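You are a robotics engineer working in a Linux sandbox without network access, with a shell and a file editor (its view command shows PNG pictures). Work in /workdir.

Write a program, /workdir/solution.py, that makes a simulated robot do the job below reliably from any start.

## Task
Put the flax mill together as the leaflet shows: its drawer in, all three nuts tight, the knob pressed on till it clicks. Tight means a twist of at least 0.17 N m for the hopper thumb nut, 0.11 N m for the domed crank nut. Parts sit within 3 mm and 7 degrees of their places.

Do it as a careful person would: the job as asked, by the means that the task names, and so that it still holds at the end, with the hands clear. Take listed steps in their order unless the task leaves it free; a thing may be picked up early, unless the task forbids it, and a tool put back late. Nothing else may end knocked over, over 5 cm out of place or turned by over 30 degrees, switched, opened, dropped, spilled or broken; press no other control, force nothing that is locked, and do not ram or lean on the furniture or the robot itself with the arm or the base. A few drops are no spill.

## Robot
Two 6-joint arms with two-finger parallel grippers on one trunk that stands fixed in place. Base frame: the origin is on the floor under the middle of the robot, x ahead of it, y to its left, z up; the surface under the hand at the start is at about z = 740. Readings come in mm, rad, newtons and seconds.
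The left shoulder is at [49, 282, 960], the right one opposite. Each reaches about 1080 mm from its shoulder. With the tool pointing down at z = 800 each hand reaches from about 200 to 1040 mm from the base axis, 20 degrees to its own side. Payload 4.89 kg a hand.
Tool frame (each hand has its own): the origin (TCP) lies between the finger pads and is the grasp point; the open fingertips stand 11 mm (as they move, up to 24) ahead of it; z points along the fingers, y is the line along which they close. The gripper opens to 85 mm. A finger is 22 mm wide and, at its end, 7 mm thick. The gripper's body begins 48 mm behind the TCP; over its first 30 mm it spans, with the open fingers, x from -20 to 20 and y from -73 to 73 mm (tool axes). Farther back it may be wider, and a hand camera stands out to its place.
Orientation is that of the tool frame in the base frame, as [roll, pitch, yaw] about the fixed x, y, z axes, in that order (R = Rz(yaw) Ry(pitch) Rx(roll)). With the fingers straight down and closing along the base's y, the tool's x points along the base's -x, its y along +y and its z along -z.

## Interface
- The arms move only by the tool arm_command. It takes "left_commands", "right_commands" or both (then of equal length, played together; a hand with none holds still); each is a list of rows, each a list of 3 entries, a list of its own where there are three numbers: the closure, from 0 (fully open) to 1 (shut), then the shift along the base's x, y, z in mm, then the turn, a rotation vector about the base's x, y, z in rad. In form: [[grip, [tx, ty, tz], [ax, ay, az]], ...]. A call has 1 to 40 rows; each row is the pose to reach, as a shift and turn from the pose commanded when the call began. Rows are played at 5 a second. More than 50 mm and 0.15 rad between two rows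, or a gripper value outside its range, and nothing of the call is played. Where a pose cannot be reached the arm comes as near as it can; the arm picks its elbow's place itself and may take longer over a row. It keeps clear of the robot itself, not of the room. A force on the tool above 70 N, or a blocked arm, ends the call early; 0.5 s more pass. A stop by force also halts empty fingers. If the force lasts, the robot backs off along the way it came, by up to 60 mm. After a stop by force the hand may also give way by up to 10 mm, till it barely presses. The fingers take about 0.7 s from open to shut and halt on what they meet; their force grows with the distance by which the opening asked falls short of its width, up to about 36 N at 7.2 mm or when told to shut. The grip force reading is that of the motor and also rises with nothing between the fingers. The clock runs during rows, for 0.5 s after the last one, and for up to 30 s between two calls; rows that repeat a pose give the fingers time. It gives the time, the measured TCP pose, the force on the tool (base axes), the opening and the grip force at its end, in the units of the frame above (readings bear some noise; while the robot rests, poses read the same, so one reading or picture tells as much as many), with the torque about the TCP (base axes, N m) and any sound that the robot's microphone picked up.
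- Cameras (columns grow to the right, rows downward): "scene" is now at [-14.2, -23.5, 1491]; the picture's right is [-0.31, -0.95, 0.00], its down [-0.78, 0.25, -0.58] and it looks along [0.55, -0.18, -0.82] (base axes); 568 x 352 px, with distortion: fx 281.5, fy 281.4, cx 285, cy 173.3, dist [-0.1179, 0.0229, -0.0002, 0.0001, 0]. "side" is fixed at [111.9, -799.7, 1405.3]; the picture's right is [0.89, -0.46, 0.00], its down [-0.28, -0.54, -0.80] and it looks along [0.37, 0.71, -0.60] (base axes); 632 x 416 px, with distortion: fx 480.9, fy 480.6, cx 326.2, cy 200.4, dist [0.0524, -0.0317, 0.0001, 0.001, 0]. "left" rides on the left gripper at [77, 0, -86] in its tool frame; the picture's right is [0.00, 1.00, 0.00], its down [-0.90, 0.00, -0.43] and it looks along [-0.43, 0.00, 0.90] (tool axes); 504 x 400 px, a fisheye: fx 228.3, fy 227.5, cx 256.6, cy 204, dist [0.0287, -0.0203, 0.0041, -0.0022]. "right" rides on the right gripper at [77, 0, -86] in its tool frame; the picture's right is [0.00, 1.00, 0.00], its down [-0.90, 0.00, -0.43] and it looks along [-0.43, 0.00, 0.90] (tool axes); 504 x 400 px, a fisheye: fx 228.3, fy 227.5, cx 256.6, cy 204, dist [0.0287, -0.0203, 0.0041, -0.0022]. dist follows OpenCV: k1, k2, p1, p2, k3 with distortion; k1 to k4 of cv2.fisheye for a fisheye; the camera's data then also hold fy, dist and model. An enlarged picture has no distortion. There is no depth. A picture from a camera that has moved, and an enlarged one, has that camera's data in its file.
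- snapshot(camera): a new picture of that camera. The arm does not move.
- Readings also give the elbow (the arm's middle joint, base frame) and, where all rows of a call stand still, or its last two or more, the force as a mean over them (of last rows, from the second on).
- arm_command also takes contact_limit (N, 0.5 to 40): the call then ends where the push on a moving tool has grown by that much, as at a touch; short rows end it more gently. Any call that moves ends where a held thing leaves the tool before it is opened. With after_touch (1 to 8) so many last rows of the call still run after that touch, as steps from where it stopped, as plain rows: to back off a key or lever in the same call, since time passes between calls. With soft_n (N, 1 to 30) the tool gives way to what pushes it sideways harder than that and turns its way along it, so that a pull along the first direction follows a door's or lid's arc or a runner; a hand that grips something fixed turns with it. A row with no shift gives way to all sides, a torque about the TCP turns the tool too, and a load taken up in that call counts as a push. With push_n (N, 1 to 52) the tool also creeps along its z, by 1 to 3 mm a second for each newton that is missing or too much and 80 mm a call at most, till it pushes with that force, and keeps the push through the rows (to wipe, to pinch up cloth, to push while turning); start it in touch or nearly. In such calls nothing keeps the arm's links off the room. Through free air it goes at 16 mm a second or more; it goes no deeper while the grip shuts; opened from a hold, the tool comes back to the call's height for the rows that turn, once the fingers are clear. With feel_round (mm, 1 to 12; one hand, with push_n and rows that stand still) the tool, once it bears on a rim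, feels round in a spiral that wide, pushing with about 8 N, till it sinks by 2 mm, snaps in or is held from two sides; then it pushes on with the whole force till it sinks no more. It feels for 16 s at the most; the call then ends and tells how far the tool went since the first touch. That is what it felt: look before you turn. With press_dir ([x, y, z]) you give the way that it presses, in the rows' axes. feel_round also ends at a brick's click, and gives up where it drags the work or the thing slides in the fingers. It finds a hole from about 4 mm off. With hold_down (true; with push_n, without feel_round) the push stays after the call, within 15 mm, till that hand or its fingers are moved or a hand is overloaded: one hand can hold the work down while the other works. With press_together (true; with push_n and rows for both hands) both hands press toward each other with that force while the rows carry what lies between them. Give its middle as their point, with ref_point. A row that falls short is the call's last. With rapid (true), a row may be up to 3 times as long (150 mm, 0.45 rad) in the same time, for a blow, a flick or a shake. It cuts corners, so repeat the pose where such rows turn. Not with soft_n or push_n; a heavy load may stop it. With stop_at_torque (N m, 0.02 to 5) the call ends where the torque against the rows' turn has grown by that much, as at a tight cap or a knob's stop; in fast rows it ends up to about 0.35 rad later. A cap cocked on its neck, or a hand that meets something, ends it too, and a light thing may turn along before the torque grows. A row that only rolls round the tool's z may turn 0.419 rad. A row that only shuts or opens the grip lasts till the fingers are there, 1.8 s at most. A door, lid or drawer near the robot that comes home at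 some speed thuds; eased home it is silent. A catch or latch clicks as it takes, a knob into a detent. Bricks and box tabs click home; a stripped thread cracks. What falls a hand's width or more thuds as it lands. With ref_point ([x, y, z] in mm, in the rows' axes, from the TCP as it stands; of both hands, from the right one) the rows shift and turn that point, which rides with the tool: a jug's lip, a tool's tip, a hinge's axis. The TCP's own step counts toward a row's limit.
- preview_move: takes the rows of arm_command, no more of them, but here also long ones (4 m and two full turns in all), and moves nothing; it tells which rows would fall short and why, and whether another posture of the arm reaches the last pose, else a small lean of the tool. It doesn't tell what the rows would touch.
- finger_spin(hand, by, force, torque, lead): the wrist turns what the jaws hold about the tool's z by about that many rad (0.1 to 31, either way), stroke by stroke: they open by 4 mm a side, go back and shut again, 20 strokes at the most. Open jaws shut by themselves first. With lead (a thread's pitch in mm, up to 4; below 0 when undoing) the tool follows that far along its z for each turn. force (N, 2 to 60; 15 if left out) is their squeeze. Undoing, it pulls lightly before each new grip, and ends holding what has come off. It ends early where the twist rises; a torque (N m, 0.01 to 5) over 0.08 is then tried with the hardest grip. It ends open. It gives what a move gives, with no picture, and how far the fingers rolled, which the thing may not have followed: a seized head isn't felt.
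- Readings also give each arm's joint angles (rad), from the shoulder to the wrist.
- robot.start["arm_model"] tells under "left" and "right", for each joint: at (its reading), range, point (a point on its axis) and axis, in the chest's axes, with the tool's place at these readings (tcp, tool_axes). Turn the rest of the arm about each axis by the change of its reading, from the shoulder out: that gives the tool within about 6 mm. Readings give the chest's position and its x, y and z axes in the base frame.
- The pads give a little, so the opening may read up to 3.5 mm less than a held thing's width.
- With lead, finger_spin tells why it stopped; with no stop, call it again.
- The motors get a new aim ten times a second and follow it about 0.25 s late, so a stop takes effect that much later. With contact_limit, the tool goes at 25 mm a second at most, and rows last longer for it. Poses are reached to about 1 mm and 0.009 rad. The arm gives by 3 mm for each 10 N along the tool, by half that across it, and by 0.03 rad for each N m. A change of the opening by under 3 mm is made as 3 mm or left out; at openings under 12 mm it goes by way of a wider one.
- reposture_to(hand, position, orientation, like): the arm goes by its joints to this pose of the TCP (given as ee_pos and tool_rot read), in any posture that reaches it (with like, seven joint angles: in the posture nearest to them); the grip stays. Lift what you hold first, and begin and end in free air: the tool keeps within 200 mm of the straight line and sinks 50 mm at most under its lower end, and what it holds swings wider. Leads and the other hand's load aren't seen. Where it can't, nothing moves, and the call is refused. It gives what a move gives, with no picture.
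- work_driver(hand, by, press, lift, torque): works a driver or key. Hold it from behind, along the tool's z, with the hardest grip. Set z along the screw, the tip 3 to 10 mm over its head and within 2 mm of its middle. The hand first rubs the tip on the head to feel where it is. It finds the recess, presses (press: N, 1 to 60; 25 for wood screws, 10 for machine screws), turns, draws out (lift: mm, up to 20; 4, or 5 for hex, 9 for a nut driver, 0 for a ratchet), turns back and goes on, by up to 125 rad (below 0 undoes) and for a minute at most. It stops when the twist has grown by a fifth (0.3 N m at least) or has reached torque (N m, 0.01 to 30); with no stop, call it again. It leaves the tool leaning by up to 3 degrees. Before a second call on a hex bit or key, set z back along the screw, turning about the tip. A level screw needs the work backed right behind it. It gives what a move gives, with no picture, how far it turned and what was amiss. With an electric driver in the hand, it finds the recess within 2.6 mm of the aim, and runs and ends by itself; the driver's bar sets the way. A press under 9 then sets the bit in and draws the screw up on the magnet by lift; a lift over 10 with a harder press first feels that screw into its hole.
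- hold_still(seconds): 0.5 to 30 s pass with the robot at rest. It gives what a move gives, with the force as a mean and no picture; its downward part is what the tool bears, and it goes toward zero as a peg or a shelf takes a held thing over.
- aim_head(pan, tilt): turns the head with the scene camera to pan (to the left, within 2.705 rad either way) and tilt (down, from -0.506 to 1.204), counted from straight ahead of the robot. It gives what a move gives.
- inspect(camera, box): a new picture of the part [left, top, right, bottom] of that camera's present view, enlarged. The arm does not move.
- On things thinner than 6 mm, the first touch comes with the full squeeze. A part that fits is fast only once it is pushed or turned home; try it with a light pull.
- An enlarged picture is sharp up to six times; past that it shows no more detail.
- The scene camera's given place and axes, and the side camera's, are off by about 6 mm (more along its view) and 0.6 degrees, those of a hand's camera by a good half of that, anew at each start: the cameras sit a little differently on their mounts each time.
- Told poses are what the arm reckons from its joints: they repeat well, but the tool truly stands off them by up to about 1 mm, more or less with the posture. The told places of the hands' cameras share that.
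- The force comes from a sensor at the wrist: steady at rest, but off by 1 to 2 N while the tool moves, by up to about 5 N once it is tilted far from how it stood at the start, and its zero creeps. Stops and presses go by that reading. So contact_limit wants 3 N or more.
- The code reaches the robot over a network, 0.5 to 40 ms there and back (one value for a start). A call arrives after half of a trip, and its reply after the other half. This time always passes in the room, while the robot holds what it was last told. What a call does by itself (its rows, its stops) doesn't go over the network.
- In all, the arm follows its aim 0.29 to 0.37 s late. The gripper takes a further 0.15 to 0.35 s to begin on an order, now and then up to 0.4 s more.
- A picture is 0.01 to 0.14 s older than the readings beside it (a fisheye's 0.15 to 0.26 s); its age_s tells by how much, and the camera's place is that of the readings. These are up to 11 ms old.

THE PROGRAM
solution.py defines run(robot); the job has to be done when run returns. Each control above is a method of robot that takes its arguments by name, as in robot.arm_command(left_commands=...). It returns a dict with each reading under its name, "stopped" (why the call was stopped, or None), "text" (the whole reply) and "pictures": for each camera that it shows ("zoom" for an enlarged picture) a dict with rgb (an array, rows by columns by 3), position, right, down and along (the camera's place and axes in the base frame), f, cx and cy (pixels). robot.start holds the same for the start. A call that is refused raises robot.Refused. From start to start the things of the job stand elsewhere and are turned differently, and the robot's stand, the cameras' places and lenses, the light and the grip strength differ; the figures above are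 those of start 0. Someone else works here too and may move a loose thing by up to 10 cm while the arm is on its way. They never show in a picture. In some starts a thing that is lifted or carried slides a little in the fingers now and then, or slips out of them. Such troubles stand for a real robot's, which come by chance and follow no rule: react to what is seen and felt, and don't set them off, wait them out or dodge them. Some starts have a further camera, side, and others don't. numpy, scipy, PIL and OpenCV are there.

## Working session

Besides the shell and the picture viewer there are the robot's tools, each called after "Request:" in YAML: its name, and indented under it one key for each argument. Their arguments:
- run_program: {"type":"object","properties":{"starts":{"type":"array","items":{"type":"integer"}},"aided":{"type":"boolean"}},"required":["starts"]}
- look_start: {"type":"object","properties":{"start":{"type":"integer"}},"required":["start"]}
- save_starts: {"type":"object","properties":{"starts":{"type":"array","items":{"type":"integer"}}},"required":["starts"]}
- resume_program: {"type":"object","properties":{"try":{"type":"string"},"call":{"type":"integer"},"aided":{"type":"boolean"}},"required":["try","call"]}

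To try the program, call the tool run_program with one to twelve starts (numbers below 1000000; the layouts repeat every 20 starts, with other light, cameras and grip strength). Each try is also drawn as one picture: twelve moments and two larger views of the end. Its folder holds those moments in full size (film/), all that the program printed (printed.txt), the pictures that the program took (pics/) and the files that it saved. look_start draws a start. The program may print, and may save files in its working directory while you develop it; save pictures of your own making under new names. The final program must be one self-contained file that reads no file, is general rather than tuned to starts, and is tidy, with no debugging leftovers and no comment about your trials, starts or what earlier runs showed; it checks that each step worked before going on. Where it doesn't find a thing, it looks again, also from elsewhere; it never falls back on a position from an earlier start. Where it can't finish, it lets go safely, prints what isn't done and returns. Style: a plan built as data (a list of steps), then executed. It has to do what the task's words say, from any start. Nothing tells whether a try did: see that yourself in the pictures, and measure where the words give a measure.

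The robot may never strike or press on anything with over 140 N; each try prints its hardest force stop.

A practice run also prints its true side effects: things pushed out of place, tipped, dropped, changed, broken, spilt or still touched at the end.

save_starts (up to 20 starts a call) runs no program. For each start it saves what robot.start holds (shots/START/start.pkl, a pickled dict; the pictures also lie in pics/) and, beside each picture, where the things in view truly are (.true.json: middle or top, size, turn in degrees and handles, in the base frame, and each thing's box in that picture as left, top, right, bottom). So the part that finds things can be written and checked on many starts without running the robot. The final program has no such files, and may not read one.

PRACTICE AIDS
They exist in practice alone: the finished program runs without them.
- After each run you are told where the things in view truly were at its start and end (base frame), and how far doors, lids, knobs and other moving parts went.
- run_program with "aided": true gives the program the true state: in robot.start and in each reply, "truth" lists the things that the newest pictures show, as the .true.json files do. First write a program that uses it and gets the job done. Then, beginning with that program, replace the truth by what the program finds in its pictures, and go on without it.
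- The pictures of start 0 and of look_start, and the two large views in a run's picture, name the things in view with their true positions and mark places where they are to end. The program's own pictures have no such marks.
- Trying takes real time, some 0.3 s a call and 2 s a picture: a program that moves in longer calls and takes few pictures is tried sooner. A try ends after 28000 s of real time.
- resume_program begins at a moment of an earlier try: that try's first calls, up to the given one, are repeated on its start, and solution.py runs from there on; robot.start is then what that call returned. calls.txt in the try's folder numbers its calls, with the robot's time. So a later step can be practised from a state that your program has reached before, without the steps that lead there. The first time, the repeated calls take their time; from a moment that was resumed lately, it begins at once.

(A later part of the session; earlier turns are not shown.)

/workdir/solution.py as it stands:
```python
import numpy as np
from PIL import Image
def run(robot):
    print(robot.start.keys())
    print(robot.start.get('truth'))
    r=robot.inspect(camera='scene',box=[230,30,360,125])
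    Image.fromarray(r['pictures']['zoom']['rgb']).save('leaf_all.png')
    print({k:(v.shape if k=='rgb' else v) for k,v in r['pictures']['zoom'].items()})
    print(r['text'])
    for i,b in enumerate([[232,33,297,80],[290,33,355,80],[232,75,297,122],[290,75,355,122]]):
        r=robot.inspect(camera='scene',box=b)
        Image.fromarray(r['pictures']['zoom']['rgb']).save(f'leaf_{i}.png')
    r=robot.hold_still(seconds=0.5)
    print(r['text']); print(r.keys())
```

Request:
run_program:
  starts: [1]
  aided: true

```text
start 1: the program ran to its end; ended at 2 s after 6 calls; force stops 0; side effects: none; picture: runs/002_start1/film.png
truly, at the start (base frame, mm): mill body middle [515.0, 80.0, 789.0], turned -29.0 degrees; burr ring middle [670.0, 185.0, 751.0], turned -139.0 degrees; burr spindle middle [336.0, 88.0, 792.0], turned -121.0 degrees; mill hopper middle [617.0, 332.0, 766.0], turned -65.0 degrees; flanged bush middle [668.0, -143.0, 751.0], turned -117.0 degrees; hopper cover middle [380.0, -94.0, 744.0], turned 114.0 degrees; spacer collar middle [526.0, -264.0, 745.0], turned -103.0 degrees; mill crank middle [549.0, -68.0, 752.0], turned 175.0 degrees; meal drawer middle [439.0, 302.0, 761.0], turned 94.0 degrees; hopper thumb nut middle [674.0, -29.0, 747.0], turned -19.0 degrees; hopper thumb nut middle [664.0, -97.0, 747.0], turned 57.0 degrees; domed crank nut middle [463.0, -85.0, 749.0], turned -130.0 degrees; crank knob middle [480.0, -143.0, 756.0], turned 58.0 degrees; leaflet middle [842.0, 40.0, 873.0], turned -88.0 degrees
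truly, at the end (base frame, mm): mill body middle [515.0, 80.0, 789.0], turned -29.0 degrees; burr ring middle [670.0, 185.0, 751.0], turned -139.0 degrees; burr spindle middle [336.0, 88.0, 792.0], turned -121.0 degrees; mill hopper middle [617.0, 332.0, 766.0], turned -65.0 degrees; flanged bush middle [668.0, -143.0, 751.0], turned -117.0 degrees; hopper cover middle [380.0, -94.0, 744.0], turned 114.0 degrees; spacer collar middle [526.0, -264.0, 745.0], turned -103.0 degrees; mill crank middle [549.0, -68.0, 752.0], turned 175.0 degrees; meal drawer middle [439.0, 302.0, 761.0], turned 94.0 degrees; hopper thumb nut middle [674.0, -29.0, 747.0], turned -19.0 degrees; hopper thumb nut middle [664.0, -97.0, 747.0], turned 57.0 degrees; domed crank nut middle [463.0, -85.0, 749.0], turned -130.0 degrees; crank knob middle [480.0, -143.0, 756.0], turned 58.0 degrees; leaflet middle [842.0, 40.0, 873.0], turned -88.0 degrees
mill crank', 'centre': [549.0, -68.0, 752.0], 'size': [91.0, 20.0, 25.0], 'yaw': 175.0, 'tilt': 0, 'foot_top_z': [740.0, 765.0]}, {'name': 'meal drawer', 'centre': [439.0, 302.0, 761.0], 'size': [68.0, 120.0, 43.0], 'yaw': 94.0, 'tilt': 0, 'foot_top_z': [740.0, 783.0]}, {'name': 'hopper thumb nut', 'centre': [674.0, -29.0, 747.0], 'size': [22.0, 22.0, 14.0], 'yaw': -19.0, 'tilt': 0, 'foot_top_z': [740.0, 754.0]}, {'name': 'hopper thumb nut', 'centre': [664.0, -97.0, 747.0], 'size': [22.0, 22.0, 14.0], 'yaw': 57.0, 'tilt': 0, 'foot_top_z': [740.0, 754.0]}, {'name': 'domed crank nut', 'centre': [463.0, -85.0, 749.0], 'size': [24.0, 24.0, 18.0], 'yaw': -130.0, 'tilt': 0, 'foot_top_z': [740.0, 758.0]}, {'name': 'crank knob', 'centre': [480.0, -143.0, 756.0], 'size': [28.0, 28.0, 33.0], 'yaw': 58.0, 'tilt': 0, 'foot_top_z': [740.0, 773.0]}, {'name': 'leaflet',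 'centre': [842.0, 40.0, 873.0], 'size': [420.0, 193.0, 265.0], 'yaw': -88.0, 'tilt': 0, 'foot_top_z': [740.0, 1005.0]}]
{'position': array([ -11.9,    5. , 1489.5]), 'right': array([ 0.0671, -0.9977,  0.    ]), 'down': array([-0.8272, -0.0556, -0.5591]), 'along': array([ 0.5579,  0.0375, -0.8291]), 'f': 908.9, 'cx': 247.4, 'cy': 518.9, 'age_s': 0.032, 'rgb': (351, 568, 3)}
3.46 times; it has an f, cx and cy of its own
clock: 1.6
left_ee_pos: [579.7, 306.6, 1037.7]
left_tool_rot: [3.141, 0.002, 3.141]
left_ft_force: [0.0, -0.1, -0.1]
left_mean force: [0.01, -0.05, -0.03]
left_torque: [0.02, 0.0, 0.0]
left_opening: 85.3
left_grasp_force: 0.2
left_joint angles: [-0.04, 0.086, 0.0, 1.752, 1.84, 1.571, -0.04]
left_elbow: [96.9, 414.0, 1382.9]
right_ee_pos: [527.1, -191.3, 1031.8]
right_tool_rot: [-3.142, 0.0, -3.142]
right_ft_force: [-0.1, 0.0, 0.0]
right_mean force: [0.01, 0.0, -0.01]
right_torque: [0.0, -0.01, 0.01]
right_opening: 85.3
right_grasp_force: 0.2
right_joint angles: [0.195, 0.063, 0.0, 1.794, 1.855, 1.571, 0.195]
right_elbow: [85.0, -408.0, 1384.0]
chest position: [0.1, -0.1, 960.0]
chest axes: [[1.0, 0.0, 0.0], [0.0, 1.0, 0.0], [0.0, 0.0, 1.0]]
head pan, tilt: [0.066, 0.977]
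dict_keys(['stopped', 'text', 'clock', 'left_ee_pos', 'left_tool_rot', 'left_ft_force', 'left_mean force', 'left_torque', 'left_opening', 'left_grasp_force', 'left_joint angles', 'left_elbow', 'right_ee_pos', 'right_tool_rot', 'right_ft_force', 'right_mean force', 'right_torque', 'right_opening', 'right_grasp_force', 'right_joint angles', 'right_elbow', 'chest position', 'chest axes', 'head pan, tilt', 'truth', 'pictures'])
```

```bash
cd /workdir; ls -R runs | head -60; python3 -c "
from PIL import Image
d='runs/002_start1/'
import glob
fs=sorted(glob.glob(d+'**/leaf_[0-3].png',recursive=True)); print(fs)
ims=[Image.open(f) for f in fs]
w,h=ims[0].size;print(w,h)
im=Image.new('RGB',(2*w,2*h))
for i,m in enumerate(ims): im.paste(m,((i%2)*w,(i//2)*h))
im=im.resize((int(2*w*1.5),int(2*h*1.5)),Image.LANCZOS)
im.save('pics/leaf.png')
"
```

```text
runs:
002_start1

runs/002_start1:
calls.txt
film
film.png
leaf_0.png
leaf_1.png
leaf_2.png
leaf_3.png
leaf_all.png
pics
printed.txt
solution.py

runs/002_start1/film:
00_0s.png
01_0s.png
02_0s.png
03_0s.png
04_0s.png
05_0s.png
06_2s.png
07_2s.png
08_2s.png
09_2s.png
10_2s.png
11_2s.png

runs/002_start1/pics:
000_left.json
000_left.png
000_right.json
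000_right.png
000_scene.json
000_scene.png
000_side.json
000_side.png
001_zoom.json
001_zoom.png
002_zoom.json
002_zoom.png
003_zoom.json
003_zoom.png
004_zoom.json
004_zoom.png
005_zoom.json
005_zoom.png
['runs/002_start1/leaf_0.png', 'runs/002_start1/leaf_1.png', 'runs/002_start1/leaf_2.png', 'runs/002_start1/leaf_3.png']
568 351
```

View /workdir/pics/leaf.png

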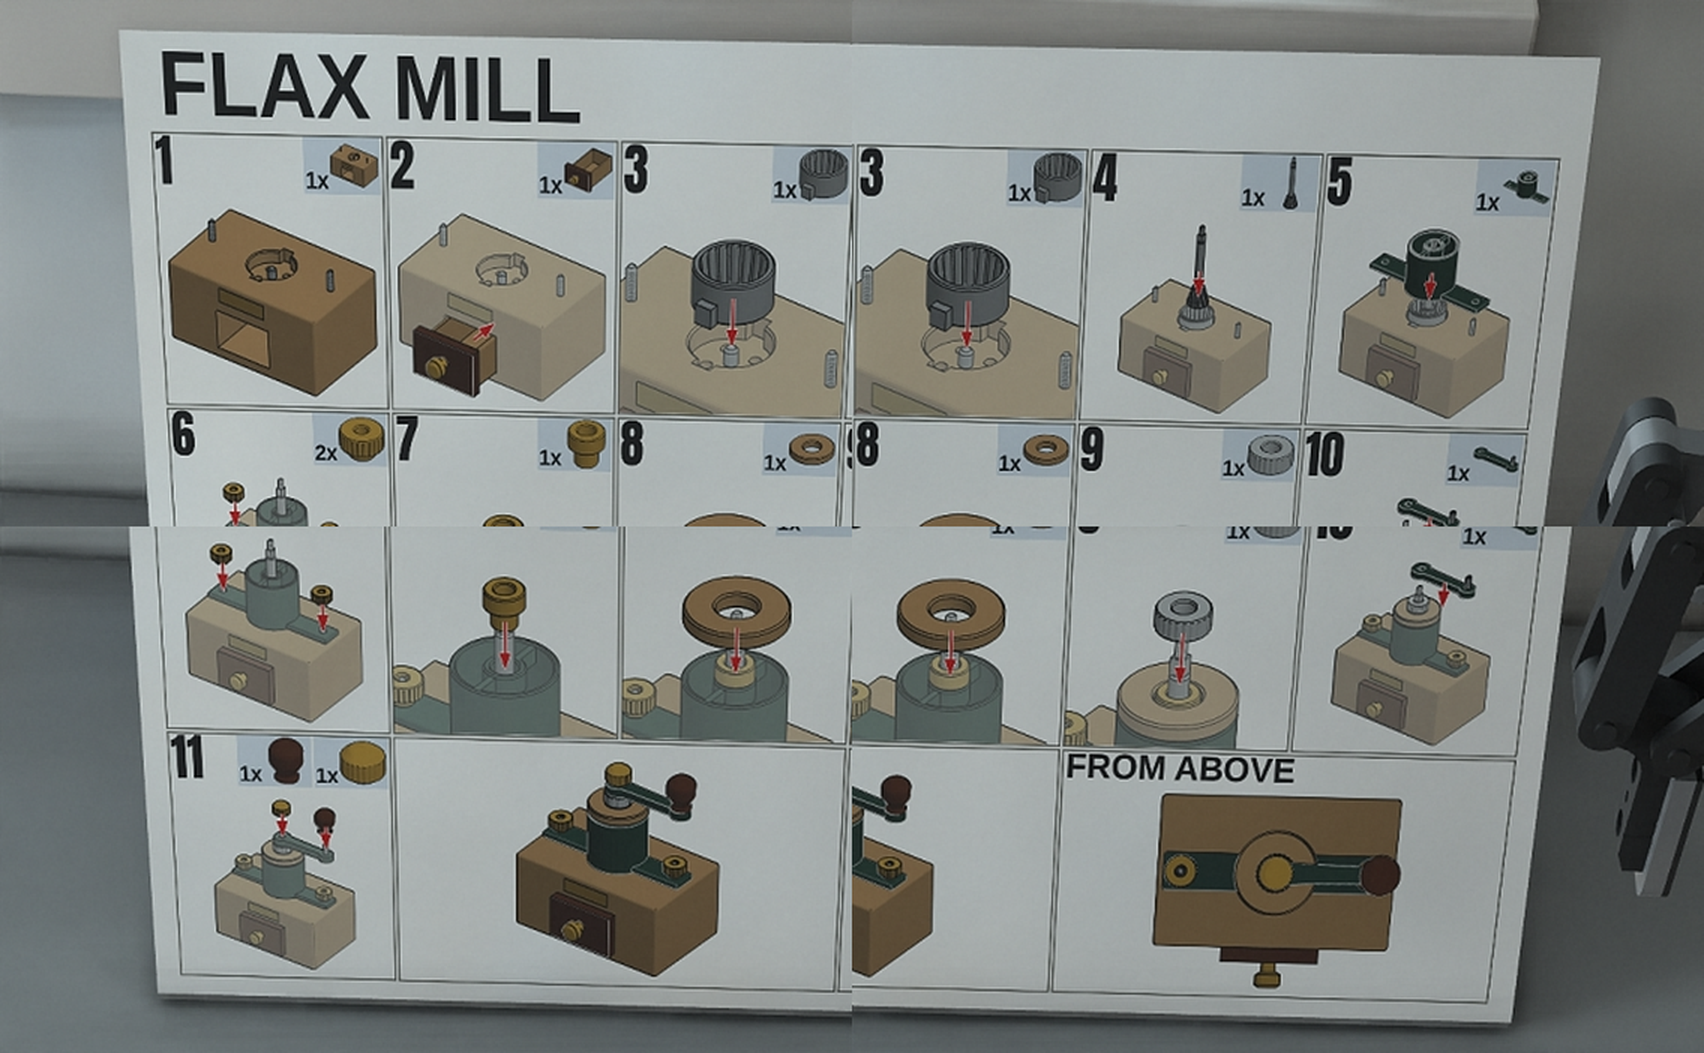

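```bash
cd /workdir; mkdir -p dev; cat > dev/base.py <<'E'
import numpy as np, cv2, json, time, pickle
from scipy.spatial.transform import Rotation as Rot
from PIL import Image
def down(yaw):
    c,s=np.cos(yaw),np.sin(yaw)
    return np.array([[-c,-s,0],[-s,c,0],[0,0,-1.0]])
class Arm:
    def __init__(s,robot,side):
        s.r=robot; s.side=side; s.grip=0.0; s.take(robot.start); s.sync()
    def take(s,r):
        s.last=r
        s.p=np.array(r[s.side+'_ee_pos'],float); s.R=Rot.from_euler('xyz',r[s.side+'_tool_rot']).as_matrix()
        s.q=np.array(r[s.side+'_joint angles']); s.open=r[s.side+'_opening']; s.F=np.array(r[s.side+'_ft_force']); s.T=np.array(r[s.side+'_torque'])
    def sync(s): s.cp=s.p.copy(); s.cR=s.R.copy()
    def move(s,p=None,R=None,grip=None,step=45,rstep=0.14,hold=0,**kw):
        p=s.cp if p is None else np.array(p,float); R=s.cR if R is None else R
        g=s.grip if grip is None else grip
        d=p-s.cp; w=Rot.from_matrix(R@s.cR.T).as_rotvec()
        n=max(1,int(np.ceil(max(np.linalg.norm(d)/step,np.linalg.norm(w)/rstep))))
        rows=[[g,list(d*(i+1)/n),list(w*(i+1)/n)] for i in range(n)]
        rows+= [rows[-1]]*hold
        r=s.r.arm_command(**{s.side+'_commands':rows},**kw)
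        s.take(r); s.grip=g
        if r['stopped'] or kw: s.sync()
        else: s.cp=p.copy(); s.cR=R.copy()
        return r
def project(pic,P):
    P=np.atleast_2d(P)-pic['position']
    x,y,z=P@pic['right'],P@pic['down'],P@pic['along']
    fy=pic.get('fy',pic['f'])
    if pic.get('model')=='fisheye':
        r=np.hypot(x,y); th=np.arctan2(r,z); k=pic['dist']
        td=th*(1+k[0]*th**2+k[1]*th**4+k[2]*th**6+k[3]*th**8)
        a,b=td*x/np.maximum(r,1e-9),td*y/np.maximum(r,1e-9)
    else:
        a,b=x/z,y/z
        if 'dist' in pic:
            k=pic['dist']; r2=a*a+b*b; m=1+k[0]*r2+k[1]*r2*r2+k[4]*r2**3
            a,b=a*m+2*k[2]*a*b+k[3]*(r2+2*a*a),b*m+k[2]*(r2+2*b*b)+2*k[3]*a*b
    return np.stack([pic['f']*a+pic['cx'],fy*b+pic['cy']],1)
CAM=np.array([77,0,-86.]); ALONG=np.array([-0.43,0,0.903])
def zoom(robot,cam,box,name=None):
    r=robot.inspect(camera=cam,box=[int(round(b)) for b in box]); z=r['pictures']['zoom']
    if name:
        Image.fromarray(z['rgb']).save(name+'.png')
        pickle.dump({'pic':z,'read':{k:v for k,v in r.items() if k!='pictures'}},open(name+'.pkl','wb'))
    return z
E
cat > dev/e1.py <<'E'
def run(robot):
    T={}
    for t in robot.start['truth']: T.setdefault(t['name'],t)
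    L,R=Arm(robot,'left'),Arm(robot,'right')
    r=L.move([500,450,1050]); print(r['text']); print(r.keys(), r['pictures'].keys())
    def view(A,P,dist,yaw,tilt,name,half):
        Rm=down(yaw)@Rot.from_euler('y',-tilt).as_matrix()
        al=Rm@ALONG
        p=np.array(P)-al*dist-Rm@CAM
        A.move([A.cp[0],A.cp[1],max(A.cp[2],p[2],900)])
        A.move([p[0],p[1],A.cp[2]],Rm)
        r=A.move(p)
        print(name,r['stopped'],A.p,p)
        hx=228*half/dist; hy=hx*400/504
        zoom(robot,A.side,[256.6-hx,204-hy,256.6+hx,204+hy],name)
    for n,half in [('domed crank nut',22),('crank knob',30),('flanged bush',22),('hopper cover',40),('spacer collar',22),('mill crank',60),('hopper thumb nut',22)]:
        P=T[n]['centre']; k=n.replace(' ','_')
        view(R,P,170,0,-0.445,k+'_a',half)
        view(R,P,170,0.0 if n!='mill crank' else 1.4,0.5,k+'_b',half)
    R.move([450,-300,1000]); R.move([450,-450,1000],down(0))
    for n,half in [('burr ring',40),('burr spindle',70),('mill hopper',90),('meal drawer',80),('mill body',110)]:
        P=T[n]['centre']; k=n.replace(' ','_')
        view(L,P,260 if n in('mill body','burr spindle') else 200,0,-0.445,k+'_a',half)
        view(L,P,280 if n in('mill body','burr spindle') else 220,-0.8 if n!='burr spindle' else -1.5,0.5,k+'_b',half)
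E
cat dev/base.py dev/e1.py > solution.py
```

```text
(no output)
```

Request:
run_program:
  starts: [1]
  aided: true

```text
start 1: the program ran to its end; ended at 120 s after 99 calls; force stops 0; side effects: none; picture: runs/003_start1/film.png
truly, at the start (base frame, mm): mill body middle [515.0, 80.0, 789.0], turned -29.0 degrees; burr ring middle [670.0, 185.0, 751.0], turned -139.0 degrees; burr spindle middle [336.0, 88.0, 792.0], turned -121.0 degrees; mill hopper middle [617.0, 332.0, 766.0], turned -65.0 degrees; flanged bush middle [668.0, -143.0, 751.0], turned -117.0 degrees; hopper cover middle [380.0, -94.0, 744.0], turned 114.0 degrees; spacer collar middle [526.0, -264.0, 745.0], turned -103.0 degrees; mill crank middle [549.0, -68.0, 752.0], turned 175.0 degrees; meal drawer middle [439.0, 302.0, 761.0], turned 94.0 degrees; hopper thumb nut middle [674.0, -29.0, 747.0], turned -19.0 degrees; hopper thumb nut middle [664.0, -97.0, 747.0], turned 57.0 degrees; domed crank nut middle [463.0, -85.0, 749.0], turned -130.0 degrees; crank knob middle [480.0, -143.0, 756.0], turned 58.0 degrees; leaflet middle [842.0, 40.0, 873.0], turned -88.0 degrees
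truly, at the end (base frame, mm): mill body middle [515.0, 80.0, 789.0], turned -29.0 degrees; burr ring middle [670.0, 185.0, 751.0], turned -139.0 degrees; burr spindle middle [336.0, 88.0, 792.0], turned -121.0 degrees; mill hopper middle [617.0, 332.0, 766.0], turned -65.0 degrees; flanged bush middle [668.0, -143.0, 751.0], turned -117.0 degrees; hopper cover middle [380.0, -94.0, 744.0], turned 114.0 degrees; spacer collar middle [526.0, -264.0, 745.0], turned -103.0 degrees; mill crank middle [549.0, -68.0, 752.0], turned 175.0 degrees; meal drawer middle [439.0, 302.0, 761.0], turned 94.0 degrees; hopper thumb nut middle [674.0, -29.0, 747.0], turned -19.0 degrees; hopper thumb nut middle [664.0, -97.0, 747.0], turned 57.0 degrees; domed crank nut middle [463.0, -85.0, 749.0], turned -130.0 degrees; crank knob middle [480.0, -143.0, 756.0], turned 58.0 degrees; pink ring cup middle [495.0, -770.0, 754.0], turned -90.0 degrees; orange ring cup middle [390.0, -770.0, 754.0], turned -90.0 degrees; leaflet middle [842.0, 40.0, 873.0], turned -88.0 degrees
0.0], [-0.0001, 1.0, 0.0], [0.0, 0.0, 1.0]]
head pan, tilt: [0.066, 0.977]
dict_keys(['stopped', 'text', 'clock', 'left_ee_pos', 'left_tool_rot', 'left_ft_force', 'left_torque', 'left_opening', 'left_grasp_force', 'left_joint angles', 'left_elbow', 'right_ee_pos', 'right_tool_rot', 'right_ft_force', 'right_torque', 'right_opening', 'right_grasp_force', 'right_joint angles', 'right_elbow', "left joints allow a turn about the tool's z of", 'chest position', 'chest axes', 'head pan, tilt', 'truth', 'pictures']) dict_keys([])
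domed_crank_nut_a None [495.9 -84.5 808.4] [495.58039309 -85.         808.25646029]
domed_crank_nut_b None [433.5 -84.7 810.5] [434.05655388 -85.         810.11535835]
crank_knob_a None [ 512.2 -143.1  815.5] [ 512.58039309 -143.          815.25646029]
crank_knob_b None [ 450.8 -142.6  817.5] [ 451.05655388 -143.          817.11535835]
flanged_bush_a None [ 700.8 -143.   810.9] [ 700.58039309 -143.          810.25646029]
flanged_bush_b None [ 639.7 -142.9  812. ] [ 639.05655388 -143.          812.11535835]
hopper_cover_a None [413.  -93.8 802.7] [412.58039309 -94.         803.25646029]
hopper_cover_b None [351.2 -94.  804.5] [351.05655388 -94.         805.11535835]
spacer_collar_a None [ 559.4 -263.8  803.6] [ 558.58039309 -264.          804.25646029]
spacer_collar_b None [ 497.7 -263.8  806.1] [ 497.05655388 -264.          806.11535835]
mill_crank_a None [581.6 -67.9 810.8] [581.58039309 -68.         811.25646029]
mill_crank_b None [544.3 -96.4 813.1] [544.08056516 -96.52231116 813.11535835]
hopper_thumb_nut_a None [706.9 -28.5 806.1] [706.58039309 -29.         806.25646029]
hopper_thumb_nut_b None [645.6 -28.9 807.2] [645.05655388 -29.         808.11535835]
burr_ring_a None [702.7 184.6 840.6] [702.59781949 185.         840.26108987]
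burr_ring_b None [621.6 235.  841.7] [621.60846986 234.82578527 841.43056194]
burr_spindle_a None [369.1  88.4 941.6] [368.63267228  88.         941.27034903]
burr_spindle_b None [326.9 205.4 918.1] [327.64774452 205.77866199 917.60880625]
mill_hopper_a None [649.6 331.8 855.1] [649.59781949 332.         855.26108987]
mill_hopper_b None [568.8 381.6 856.3] [568.60846986 381.82578527 856.43056194]
meal_drawer_a None [471.  302.5 850.3] [471.59781949 302.         850.26108987]
meal_drawer_b None [390.8 352.  859.3] [390.60846986 351.82578527 851.43056194]
mill_body_a None [547.7  80.1 945.7] [547.63267228  80.         938.27034903]
mill_body_b None [432.  165.1 922.7] [432.73674542 164.70141875 914.60880625]
```

```bash
cd /workdir; head -30 runs/003_start1/printed.txt; tail -32 runs/003_start1/calls.txt | cut -c1-250; cat > dev/mont.py <<'E'
import sys
from PIL import Image, ImageDraw
out=sys.argv[1]; cols=int(sys.argv[2]); sc=float(sys.argv[3]); fs=sys.argv[4:]
ims=[Image.open(f).convert('RGB') for f in fs]
ims=[m.resize((int(m.size[0]*sc),int(m.size[1]*sc)),Image.LANCZOS) for m in ims]
w=max(m.size[0] for m in ims); h=max(m.size[1] for m in ims)
im=Image.new('RGB',(cols*w,((len(ims)+cols-1)//cols)*h))
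for i,m in enumerate(ims):
    ImageDraw.Draw(m).text((4,2),'/'.join(fs[i].split('/')[-1:]),fill=(255,255,0))
    im.paste(m,((i%cols)*w,(i//cols)*h))
im.save(out)
E
cd runs/003_start1; python3 ../../dev/mont.py ../../pics/m1.png 4 0.9 domed*.png crank*.png flang*.png hopper*.png spacer*.png; python3 ../../dev/mont.py ../../pics/m2.png 4 0.9 mill*.png burr*.png meal*.png
```

```text
clock: 1.5
left_ee_pos: [499.7, 450.4, 1050.3]
left_tool_rot: [-3.138, 0.004, -3.142]
left_ft_force: [-0.3, 0.1, -0.1]
left_torque: [-0.04, -0.03, 0.0]
left_opening: 85.3
left_grasp_force: 0.1
left_joint angles: [-0.38, -0.148, 0.0, 1.946, 1.799, 1.566, -0.38]
left_elbow: [4.0, 390.0, 1380.1]
right_ee_pos: [527.2, -191.1, 1031.8]
right_tool_rot: [-3.142, 0.0, -3.142]
right_ft_force: [0.2, -0.2, 0.2]
right_torque: [0.01, 0.04, -0.01]
right_opening: 85.3
right_grasp_force: 0.0
right_joint angles: [0.195, 0.063, 0.0, 1.794, 1.855, 1.571, 0.195]
right_elbow: [85.0, -408.0, 1384.0]
left joints allow a turn about the tool's z of: [2.618, -3.316]
chest position: [0.1, -0.1, 960.0]
chest axes: [[1.0, 0.0001, 0.0], [-0.0001, 1.0, 0.0], [0.0, 0.0, 1.0]]
head pan, tilt: [0.066, 0.977]
dict_keys(['stopped', 'text', 'clock', 'left_ee_pos', 'left_tool_rot', 'left_ft_force', 'left_torque', 'left_opening', 'left_grasp_force', 'left_joint angles', 'left_elbow', 'right_ee_pos', 'right_tool_rot', 'right_ft_force', 'right_torque', 'right_opening', 'right_grasp_force', 'right_joint angles', 'right_elbow', "left joints allow a turn about the tool's z of", 'chest position', 'chest axes', 'head pan, tilt', 'truth', 'pictures']) dict_keys([])
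domed_crank_nut_a None [495.9 -84.5 808.4] [495.58039309 -85.         808.25646029]
domed_crank_nut_b None [433.5 -84.7 810.5] [434.05655388 -85.         810.11535835]
crank_knob_a None [ 512.2 -143.1  815.5] [ 512.58039309 -143.          815.25646029]
crank_knob_b None [ 450.8 -142.6  817.5] [ 451.05655388 -143.          817.11535835]
flanged_bush_a None [ 700.8 -143.   810.9] [ 700.58039309 -143.          810.25646029]
flanged_bush_b None [ 639.7 -142.9  812. ] [ 639.05655388 -143.          812.11535835]
hopper_cover_a None [413.  -93.8 802.7] [412.58039309 -94.         803.25646029]
hopper_cover_b None [351.2 -94.  804.5] [351.05655388 -94.         805.11535835]
68 83.5 s arm_command
69 85.9 s arm_command
70 86.8 s arm_command
71 86.8 s inspect
72 87.8 s arm_command
73 91.0 s arm_command
74 91.9 s arm_command
75 91.9 s inspect
76 92.9 s arm_command
77 96.1 s arm_command
78 97.2 s arm_command
79 97.2 s inspect
80 98.3 s arm_command
81 100.8 s arm_command
82 101.7 s arm_command
83 101.7 s inspect
84 102.7 s arm_command
85 105.1 s arm_command
86 106.2 s arm_command
87 106.2 s inspect
88 107.4 s arm_command
89 109.8 s arm_command
90 110.9 s arm_command
91 110.9 s inspect
92 112.2 s arm_command
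93 114.8 s arm_command
94 115.6 s arm_command
95 115.7 s inspect
96 116.6 s arm_command
97 119.1 s arm_command
98 119.9 s arm_command
99 120.0 s inspect
```

View /workdir/pics/m1.png

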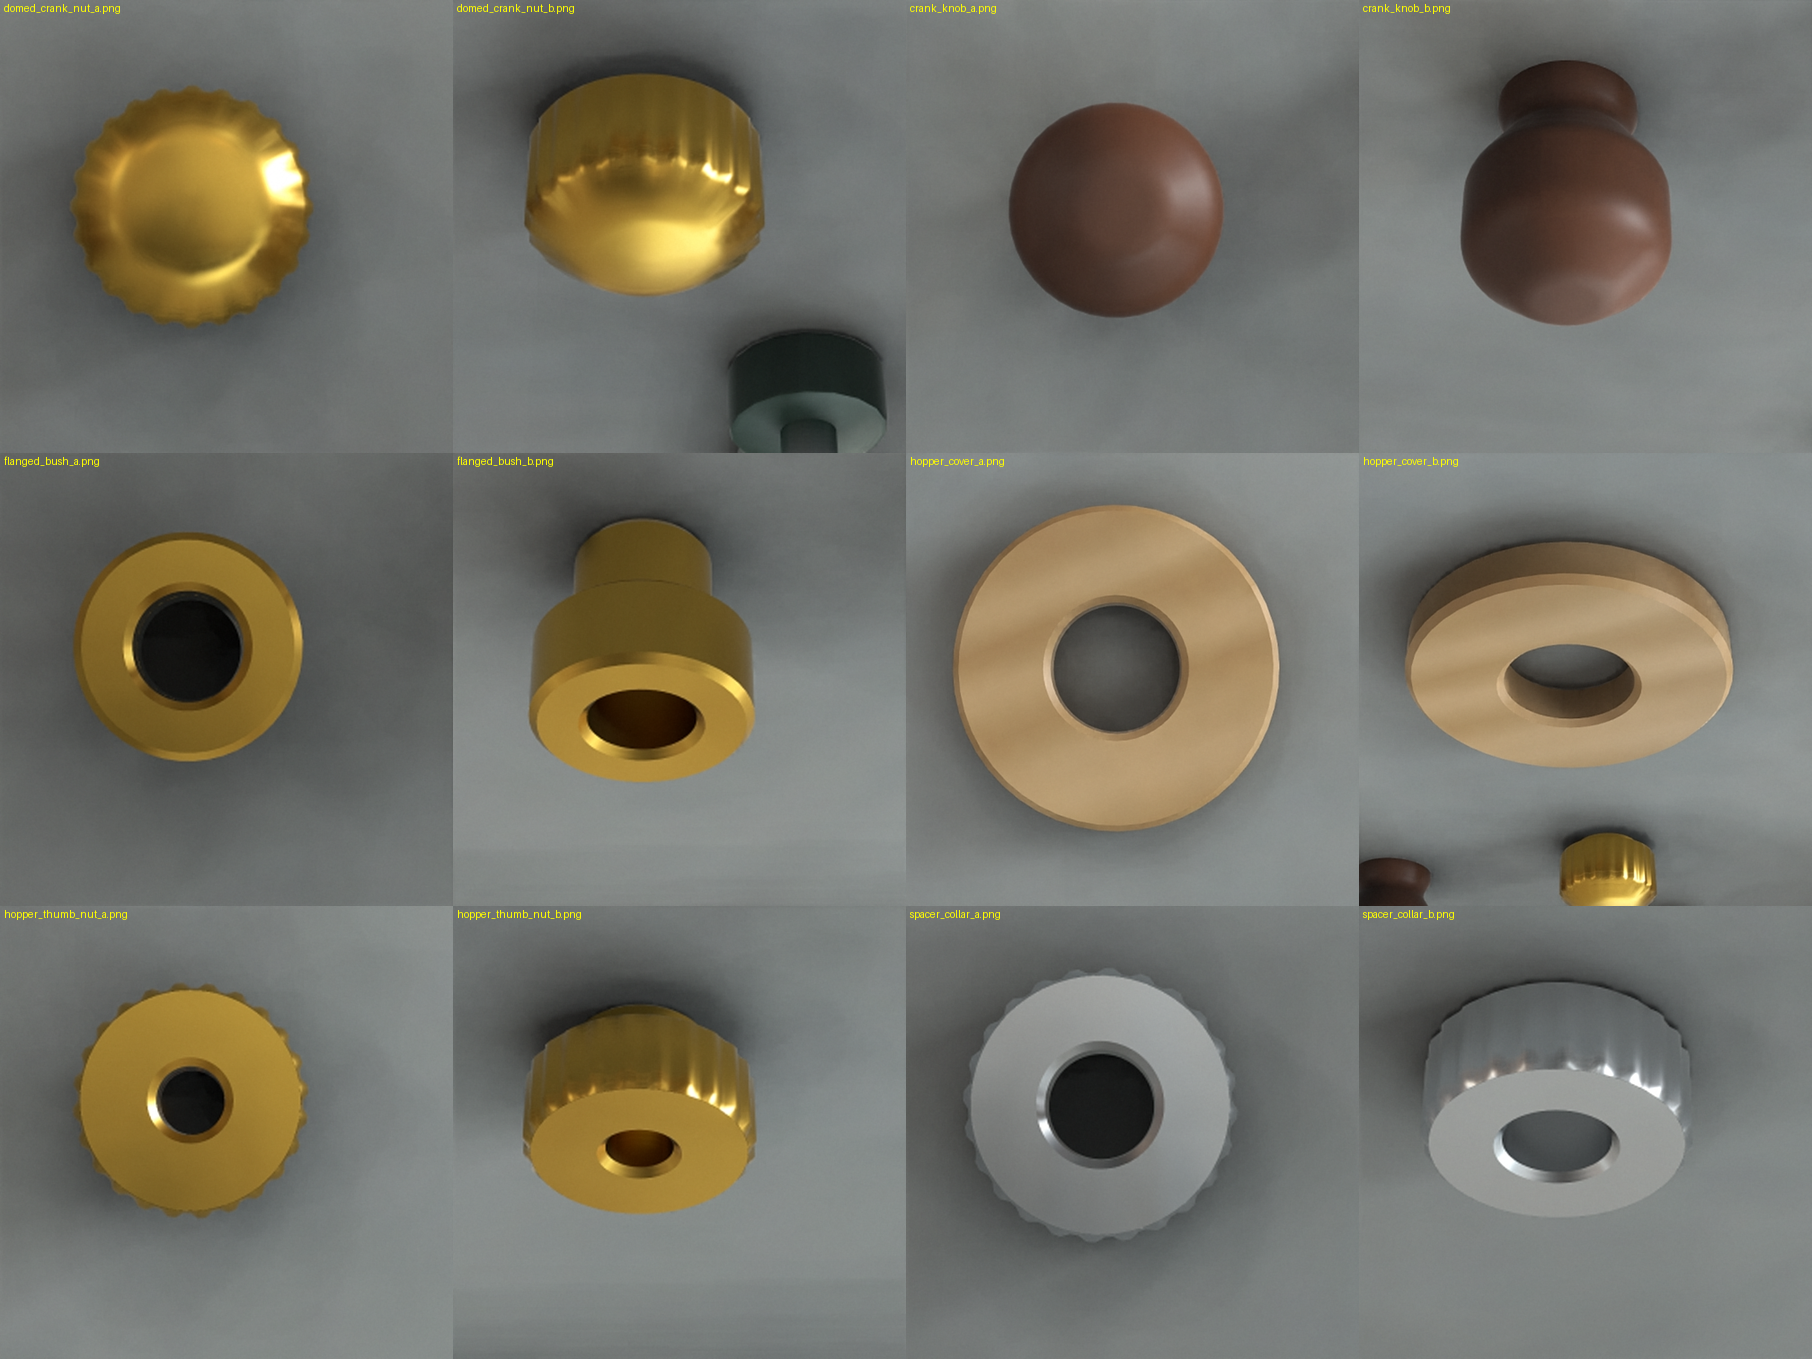

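View /workdir/pics/m2.png

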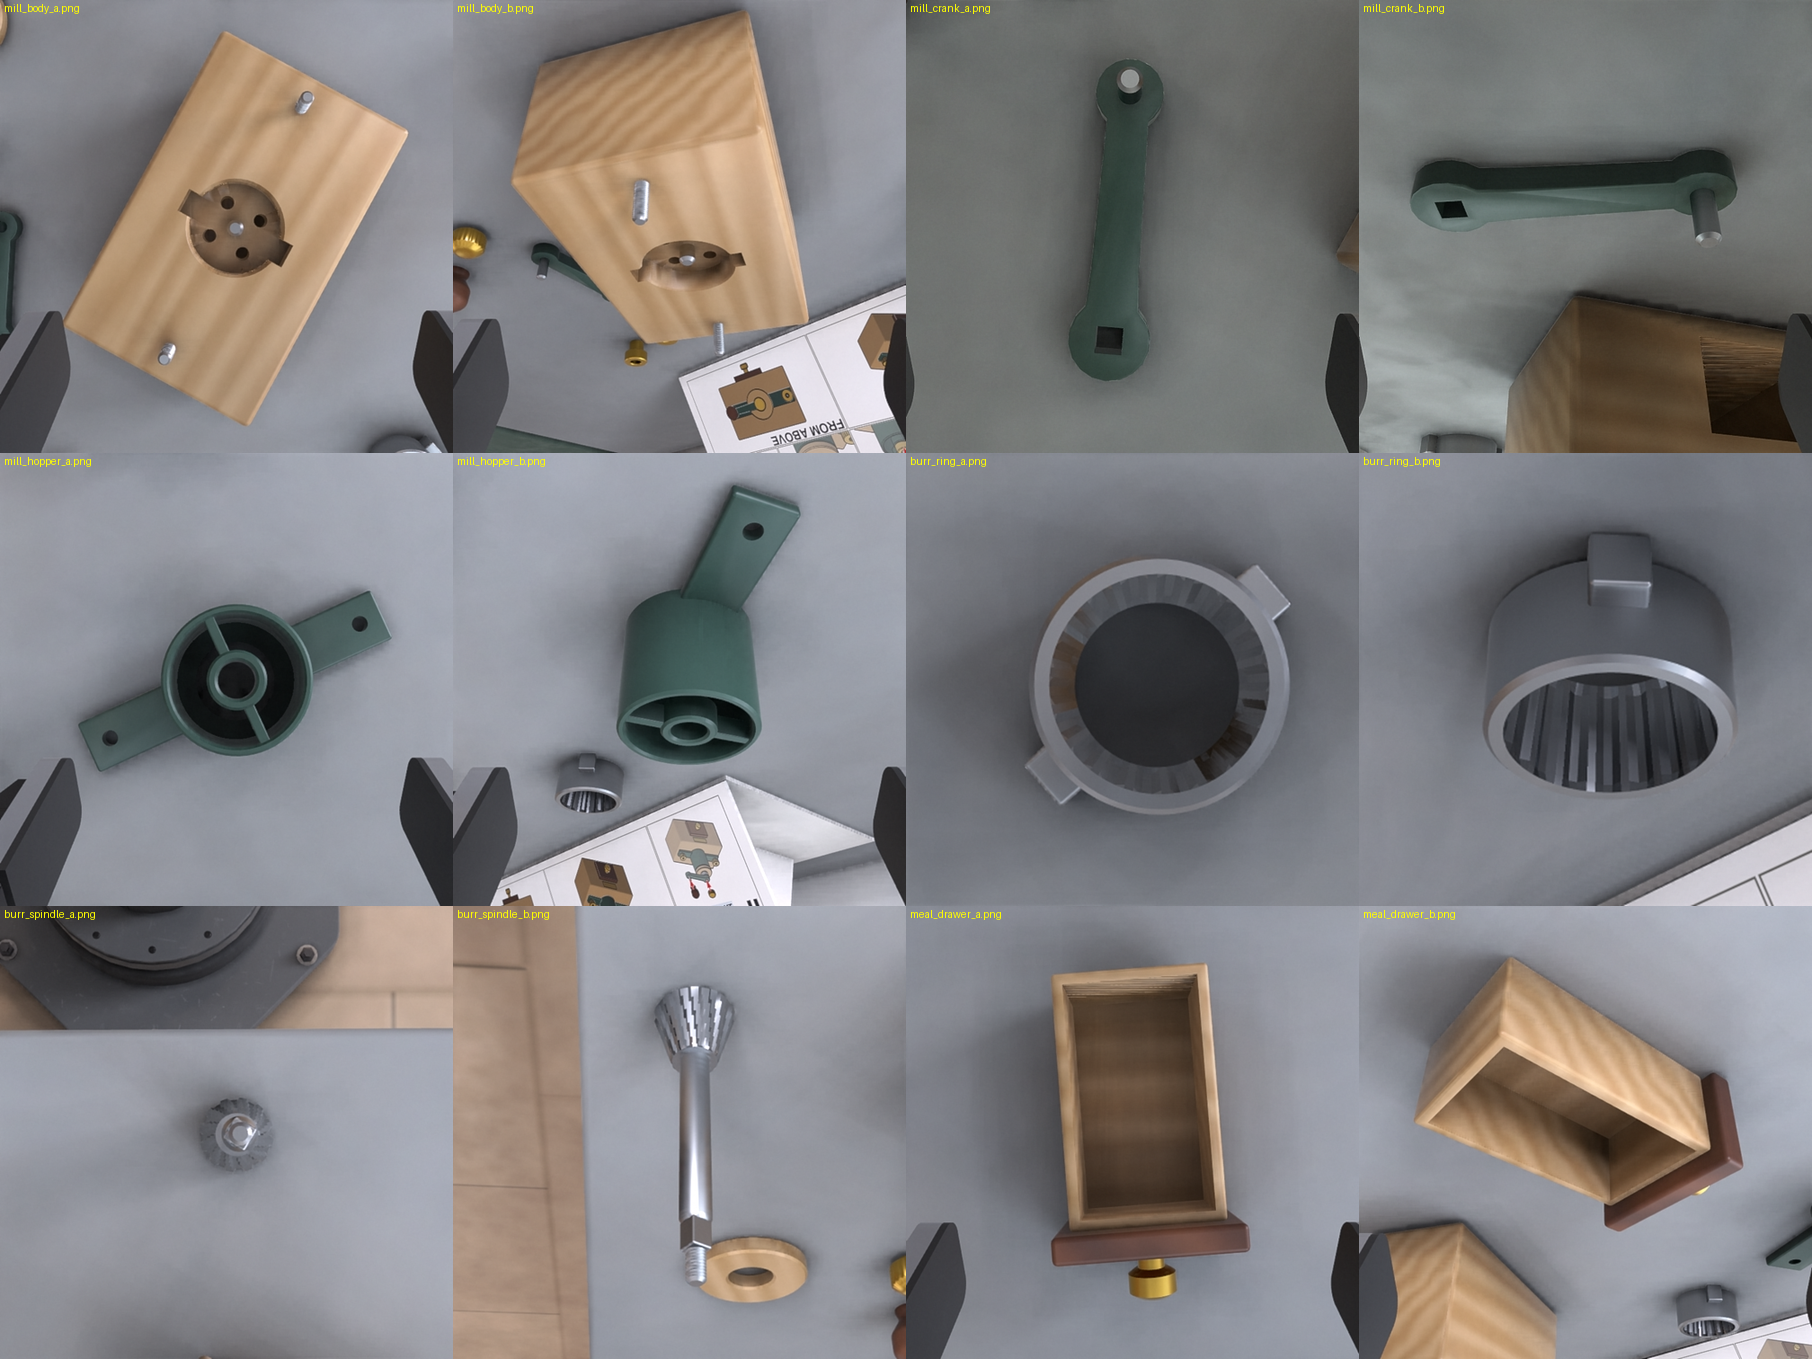

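```bash
cd /workdir; cat > dev/layouts.py <<'E'
import json,glob,pickle,sys
import numpy as np, cv2
def layout(s):
    th={}
    for f in sorted(glob.glob(f'/workdir/shots/{s}/pics/*.true.json')):
        for t in json.load(open(f))['things']:
            th[(t['name'],tuple(t['centre']))]=t
    return [th[k] for k in sorted(th)]
if __name__=='__main__':
    sizes={}
    im=np.full((4*400,5*400,3),255,np.uint8)
    for s in range(20):
        L=layout(s); sub=np.full((400,400,3),255,np.uint8)
        f=lambda p:(int(200-p[1]*0.38),int(395-(p[0]-100)*0.42*0.905))
        for t in L:
            sizes.setdefault(t['name'],set()).add((tuple(t['size']),tuple(t['foot_top_z'])))
            a=np.radians(t['yaw']); R=np.array([[np.cos(a),-np.sin(a)],[np.sin(a),np.cos(a)]])
            c=np.array(t['centre'][:2]); h=np.array(t['size'][:2])/2
            P=[c+R@(h*np.array(k)) for k in[(1,1),(1,-1),(-1,-1),(-1,1)]]
            cv2.polylines(sub,[np.array([f(p) for p in P])],True,(0,0,0))
            cv2.putText(sub,t['name'].split()[-1][:4],f(c),0,0.35,(200,0,0))
            if t['name']=='mill body':
                P=[c+R@np.array(k) for k in[(34,-52),(34,-180),(-34,-180),(-34,-52)]]
                cv2.polylines(sub,[np.array([f(p) for p in P])],True,(0,0,255))
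        cv2.putText(sub,str(s)+' n=%d'%len(L),(5,20),0,0.6,(0,0,0)); cv2.rectangle(sub,(0,0),(399,399),(128,128,128))
        im[(s//5)*400:(s//5+1)*400,(s%5)*400:(s%5+1)*400]=sub
    cv2.imwrite('/workdir/pics/layouts.png',im)
    for k,v in sizes.items(): print(k,v)
E
python3 dev/layouts.py; python3 -c "
import pickle
d=pickle.load(open('runs/003_start1/mill_body_a.pkl','rb'))
print({k:(v.shape if k=='rgb' else v) for k,v in d['pic'].items()}); print({k:v for k,v in d['read'].items() if k!='truth'})
for s in range(20):
    st=pickle.load(open(f'shots/{s}/start.pkl','rb')); p=st['pictures']
    print(s,list(p),st['chest position'],p['left']['f'],p['right']['f'],p['left']['rgb'].shape,p['left']['dist'],p['scene']['f'],p['scene']['position'],st['head pan, tilt'])
"
```

```text
burr ring {((42.0, 55.0, 22.0), (740.0, 762.0))}
burr spindle {((27.0, 28.0, 104.0), (740.0, 844.0))}
crank knob {((28.0, 28.0, 33.0), (740.0, 773.0))}
domed crank nut {((24.0, 24.0, 18.0), (740.0, 758.0))}
flanged bush {((21.0, 21.0, 21.0), (740.0, 761.0))}
hopper cover {((56.0, 56.0, 9.0), (740.0, 749.0))}
hopper thumb nut {((22.0, 22.0, 14.0), (740.0, 754.0))}
meal drawer {((68.0, 120.0, 43.0), (740.0, 783.0))}
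mill body {((164.0, 104.0, 99.0), (740.0, 839.0))}
mill crank {((91.0, 20.0, 25.0), (740.0, 765.0))}
mill hopper {((156.0, 56.0, 52.0), (740.0, 792.0))}
spacer collar {((26.0, 26.0, 11.0), (740.0, 751.0))}
leaflet {((420.0, 193.0, 265.0), (740.0, 1005.0))}
{'position': array([ 514.7,   79.5, 1057.9]), 'right': array([4.2e-03, 1.0e+00, 4.0e-04]), 'down': array([ 1.0e+00, -4.2e-03,  9.0e-04]), 'along': array([ 9.e-04,  4.e-04, -1.e+00]), 'f': 541.3, 'cx': 252.2, 'cy': 251.8, 'age_s': 0.174, 'rgb': (504, 504, 3)}
{'stopped': None, 'text': '2.37 times; it has an f, cx and cy of its own', '2.37 times; it has an f, cx and cy of its own': ''}
0 ['scene', 'right', 'left', 'side'] [0.1, 0.0, 960.0] 228.3 228.3 (400, 504, 3) [ 0.0287 -0.0203  0.0041 -0.0022] 281.5 [ -14.2  -23.5 1491. ] [-0.316, 0.958]
1 ['scene', 'right', 'left', 'side'] [0.1, -0.1, 960.0] 228.3 228.3 (400, 504, 3) [ 0.0287 -0.0203  0.0041 -0.0022] 262.6 [ -11.9    5.  1489.5] [0.066, 0.977]
2 ['scene', 'right', 'left', 'side'] [-0.2, -0.0, 959.8] 228.3 228.3 (400, 504, 3) [ 0.0287 -0.0203  0.0041 -0.0022] 269.9 [ -12.5   -5.3 1488.8] [-0.073, 0.986]
3 ['scene', 'right', 'left', 'side'] [0.0, -0.1, 960.0] 228.3 228.3 (400, 504, 3) [ 0.0287 -0.0203  0.0041 -0.0022] 290.9 [  -9.8   -8.5 1492.3] [-0.112, 0.941]
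4 ['scene', 'right', 'left', 'side'] [-0.1, -0.1, 960.2] 228.3 228.3 (400, 504, 3) [ 0.0287 -0.0203  0.0041 -0.0022] 268.1 [ -16.5    2.1 1484.4] [0.03, 1.047]
5 ['scene', 'right', 'left', 'side'] [-0.1, 0.0, 960.2] 228.3 228.3 (400, 504, 3) [ 0.0287 -0.0203  0.0041 -0.0022] 297.4 [ -18.3   -3.5 1482.8] [-0.052, 1.072]
6 ['scene', 'right', 'left', 'side'] [-0.1, -0.0, 959.9] 228.3 228.3 (400, 504, 3) [ 0.0287 -0.0203  0.0041 -0.0022] 330.4 [ -12.7   -1.8 1488.3] [-0.024, 0.993]
7 ['scene', 'right', 'left', 'side'] [0.0, -0.0, 959.9] 228.3 228.3 (400, 504, 3) [ 0.0287 -0.0203  0.0041 -0.0022] 273.2 [ -17.1    8.4 1484.4] [0.12, 1.049]
8 ['scene', 'right', 'left', 'side'] [0.0, -0.1, 960.1] 228.3 228.3 (400, 504, 3) [ 0.0287 -0.0203  0.0041 -0.0022] 310.3 [ -17.    -2.6 1483.9] [-0.037, 1.056]
9 ['scene', 'right', 'left', 'side'] [0.2, -0.0, 960.2] 228.3 228.3 (400, 504, 3) [ 0.0287 -0.0203  0.0041 -0.0022] 305.6 [  -4.5    1.9 1498.6] [0.024, 0.86]
10 ['scene', 'right', 'left', 'side'] [-0.2, -0.1, 960.1] 228.3 228.3 (400, 504, 3) [ 0.0287 -0.0203  0.0041 -0.0022] 286.2 [ -13.     6.5 1488.5] [0.089, 0.993]
11 ['scene', 'right', 'left', 'side'] [0.1, 0.1, 960.0] 228.3 228.3 (400, 504, 3) [ 0.0287 -0.0203  0.0041 -0.0022] 312.4 [  -4.1   18.7 1502.6] [0.225, 0.813]
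12 ['scene', 'right', 'left', 'side'] [0.0, -0.0, 960.0] 228.3 228.3 (400, 504, 3) [ 0.0287 -0.0203  0.0041 -0.0022] 314.1 [ -14.    10.8 1487.8] [0.148, 1.0]
13 ['scene', 'right', 'left', 'side'] [0.1, -0.0, 960.1] 228.3 228.3 (400, 504, 3) [ 0.0287 -0.0203  0.0041 -0.0022] 308.6 [ -11.3    9.5 1490.7] [0.126, 0.962]
14 ['scene', 'right', 'left', 'side'] [0.0, -0.1, 960.1] 228.3 228.3 (400, 504, 3) [ 0.0287 -0.0203  0.0041 -0.0022] 256.4 [ -11.2    2.9 1490.2] [0.038, 0.969]
15 ['scene', 'right', 'left', 'side'] [-0.0, -0.1, 960.2] 228.3 228.3 (400, 504, 3) [ 0.0287 -0.0203  0.0041 -0.0022] 270.9 [  -8.4   -3.3 1493.5] [-0.042, 0.925]
16 ['scene', 'right', 'left', 'side'] [-0.1, 0.3, 960.0] 228.3 228.3 (400, 504, 3) [ 0.0287 -0.0203  0.0041 -0.0022] 327.6 [ -10.4    2.1 1491. ] [0.028, 0.958]
17 ['scene', 'right', 'left', 'side'] [-0.0, 0.1, 960.0] 228.3 228.3 (400, 504, 3) [ 0.0287 -0.0203  0.0041 -0.0022] 257.1 [ -10.4   11.1 1492. ] [0.147, 0.944]
18 ['scene', 'right', 'left', 'side'] [-0.0, 0.0, 960.0] 228.3 228.3 (400, 504, 3) [ 0.0287 -0.0203  0.0041 -0.0022] 266.6 [ -11.3   -8.4 1490.5] [-0.112, 0.965]
19 ['scene', 'right', 'left', 'side'] [-0.0, 0.0, 960.2] 228.3 228.3 (400, 504, 3) [ 0.0287 -0.0203  0.0041 -0.0022] 334.1 [ -14.8    3.5 1486.3] [0.049, 1.021]
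```

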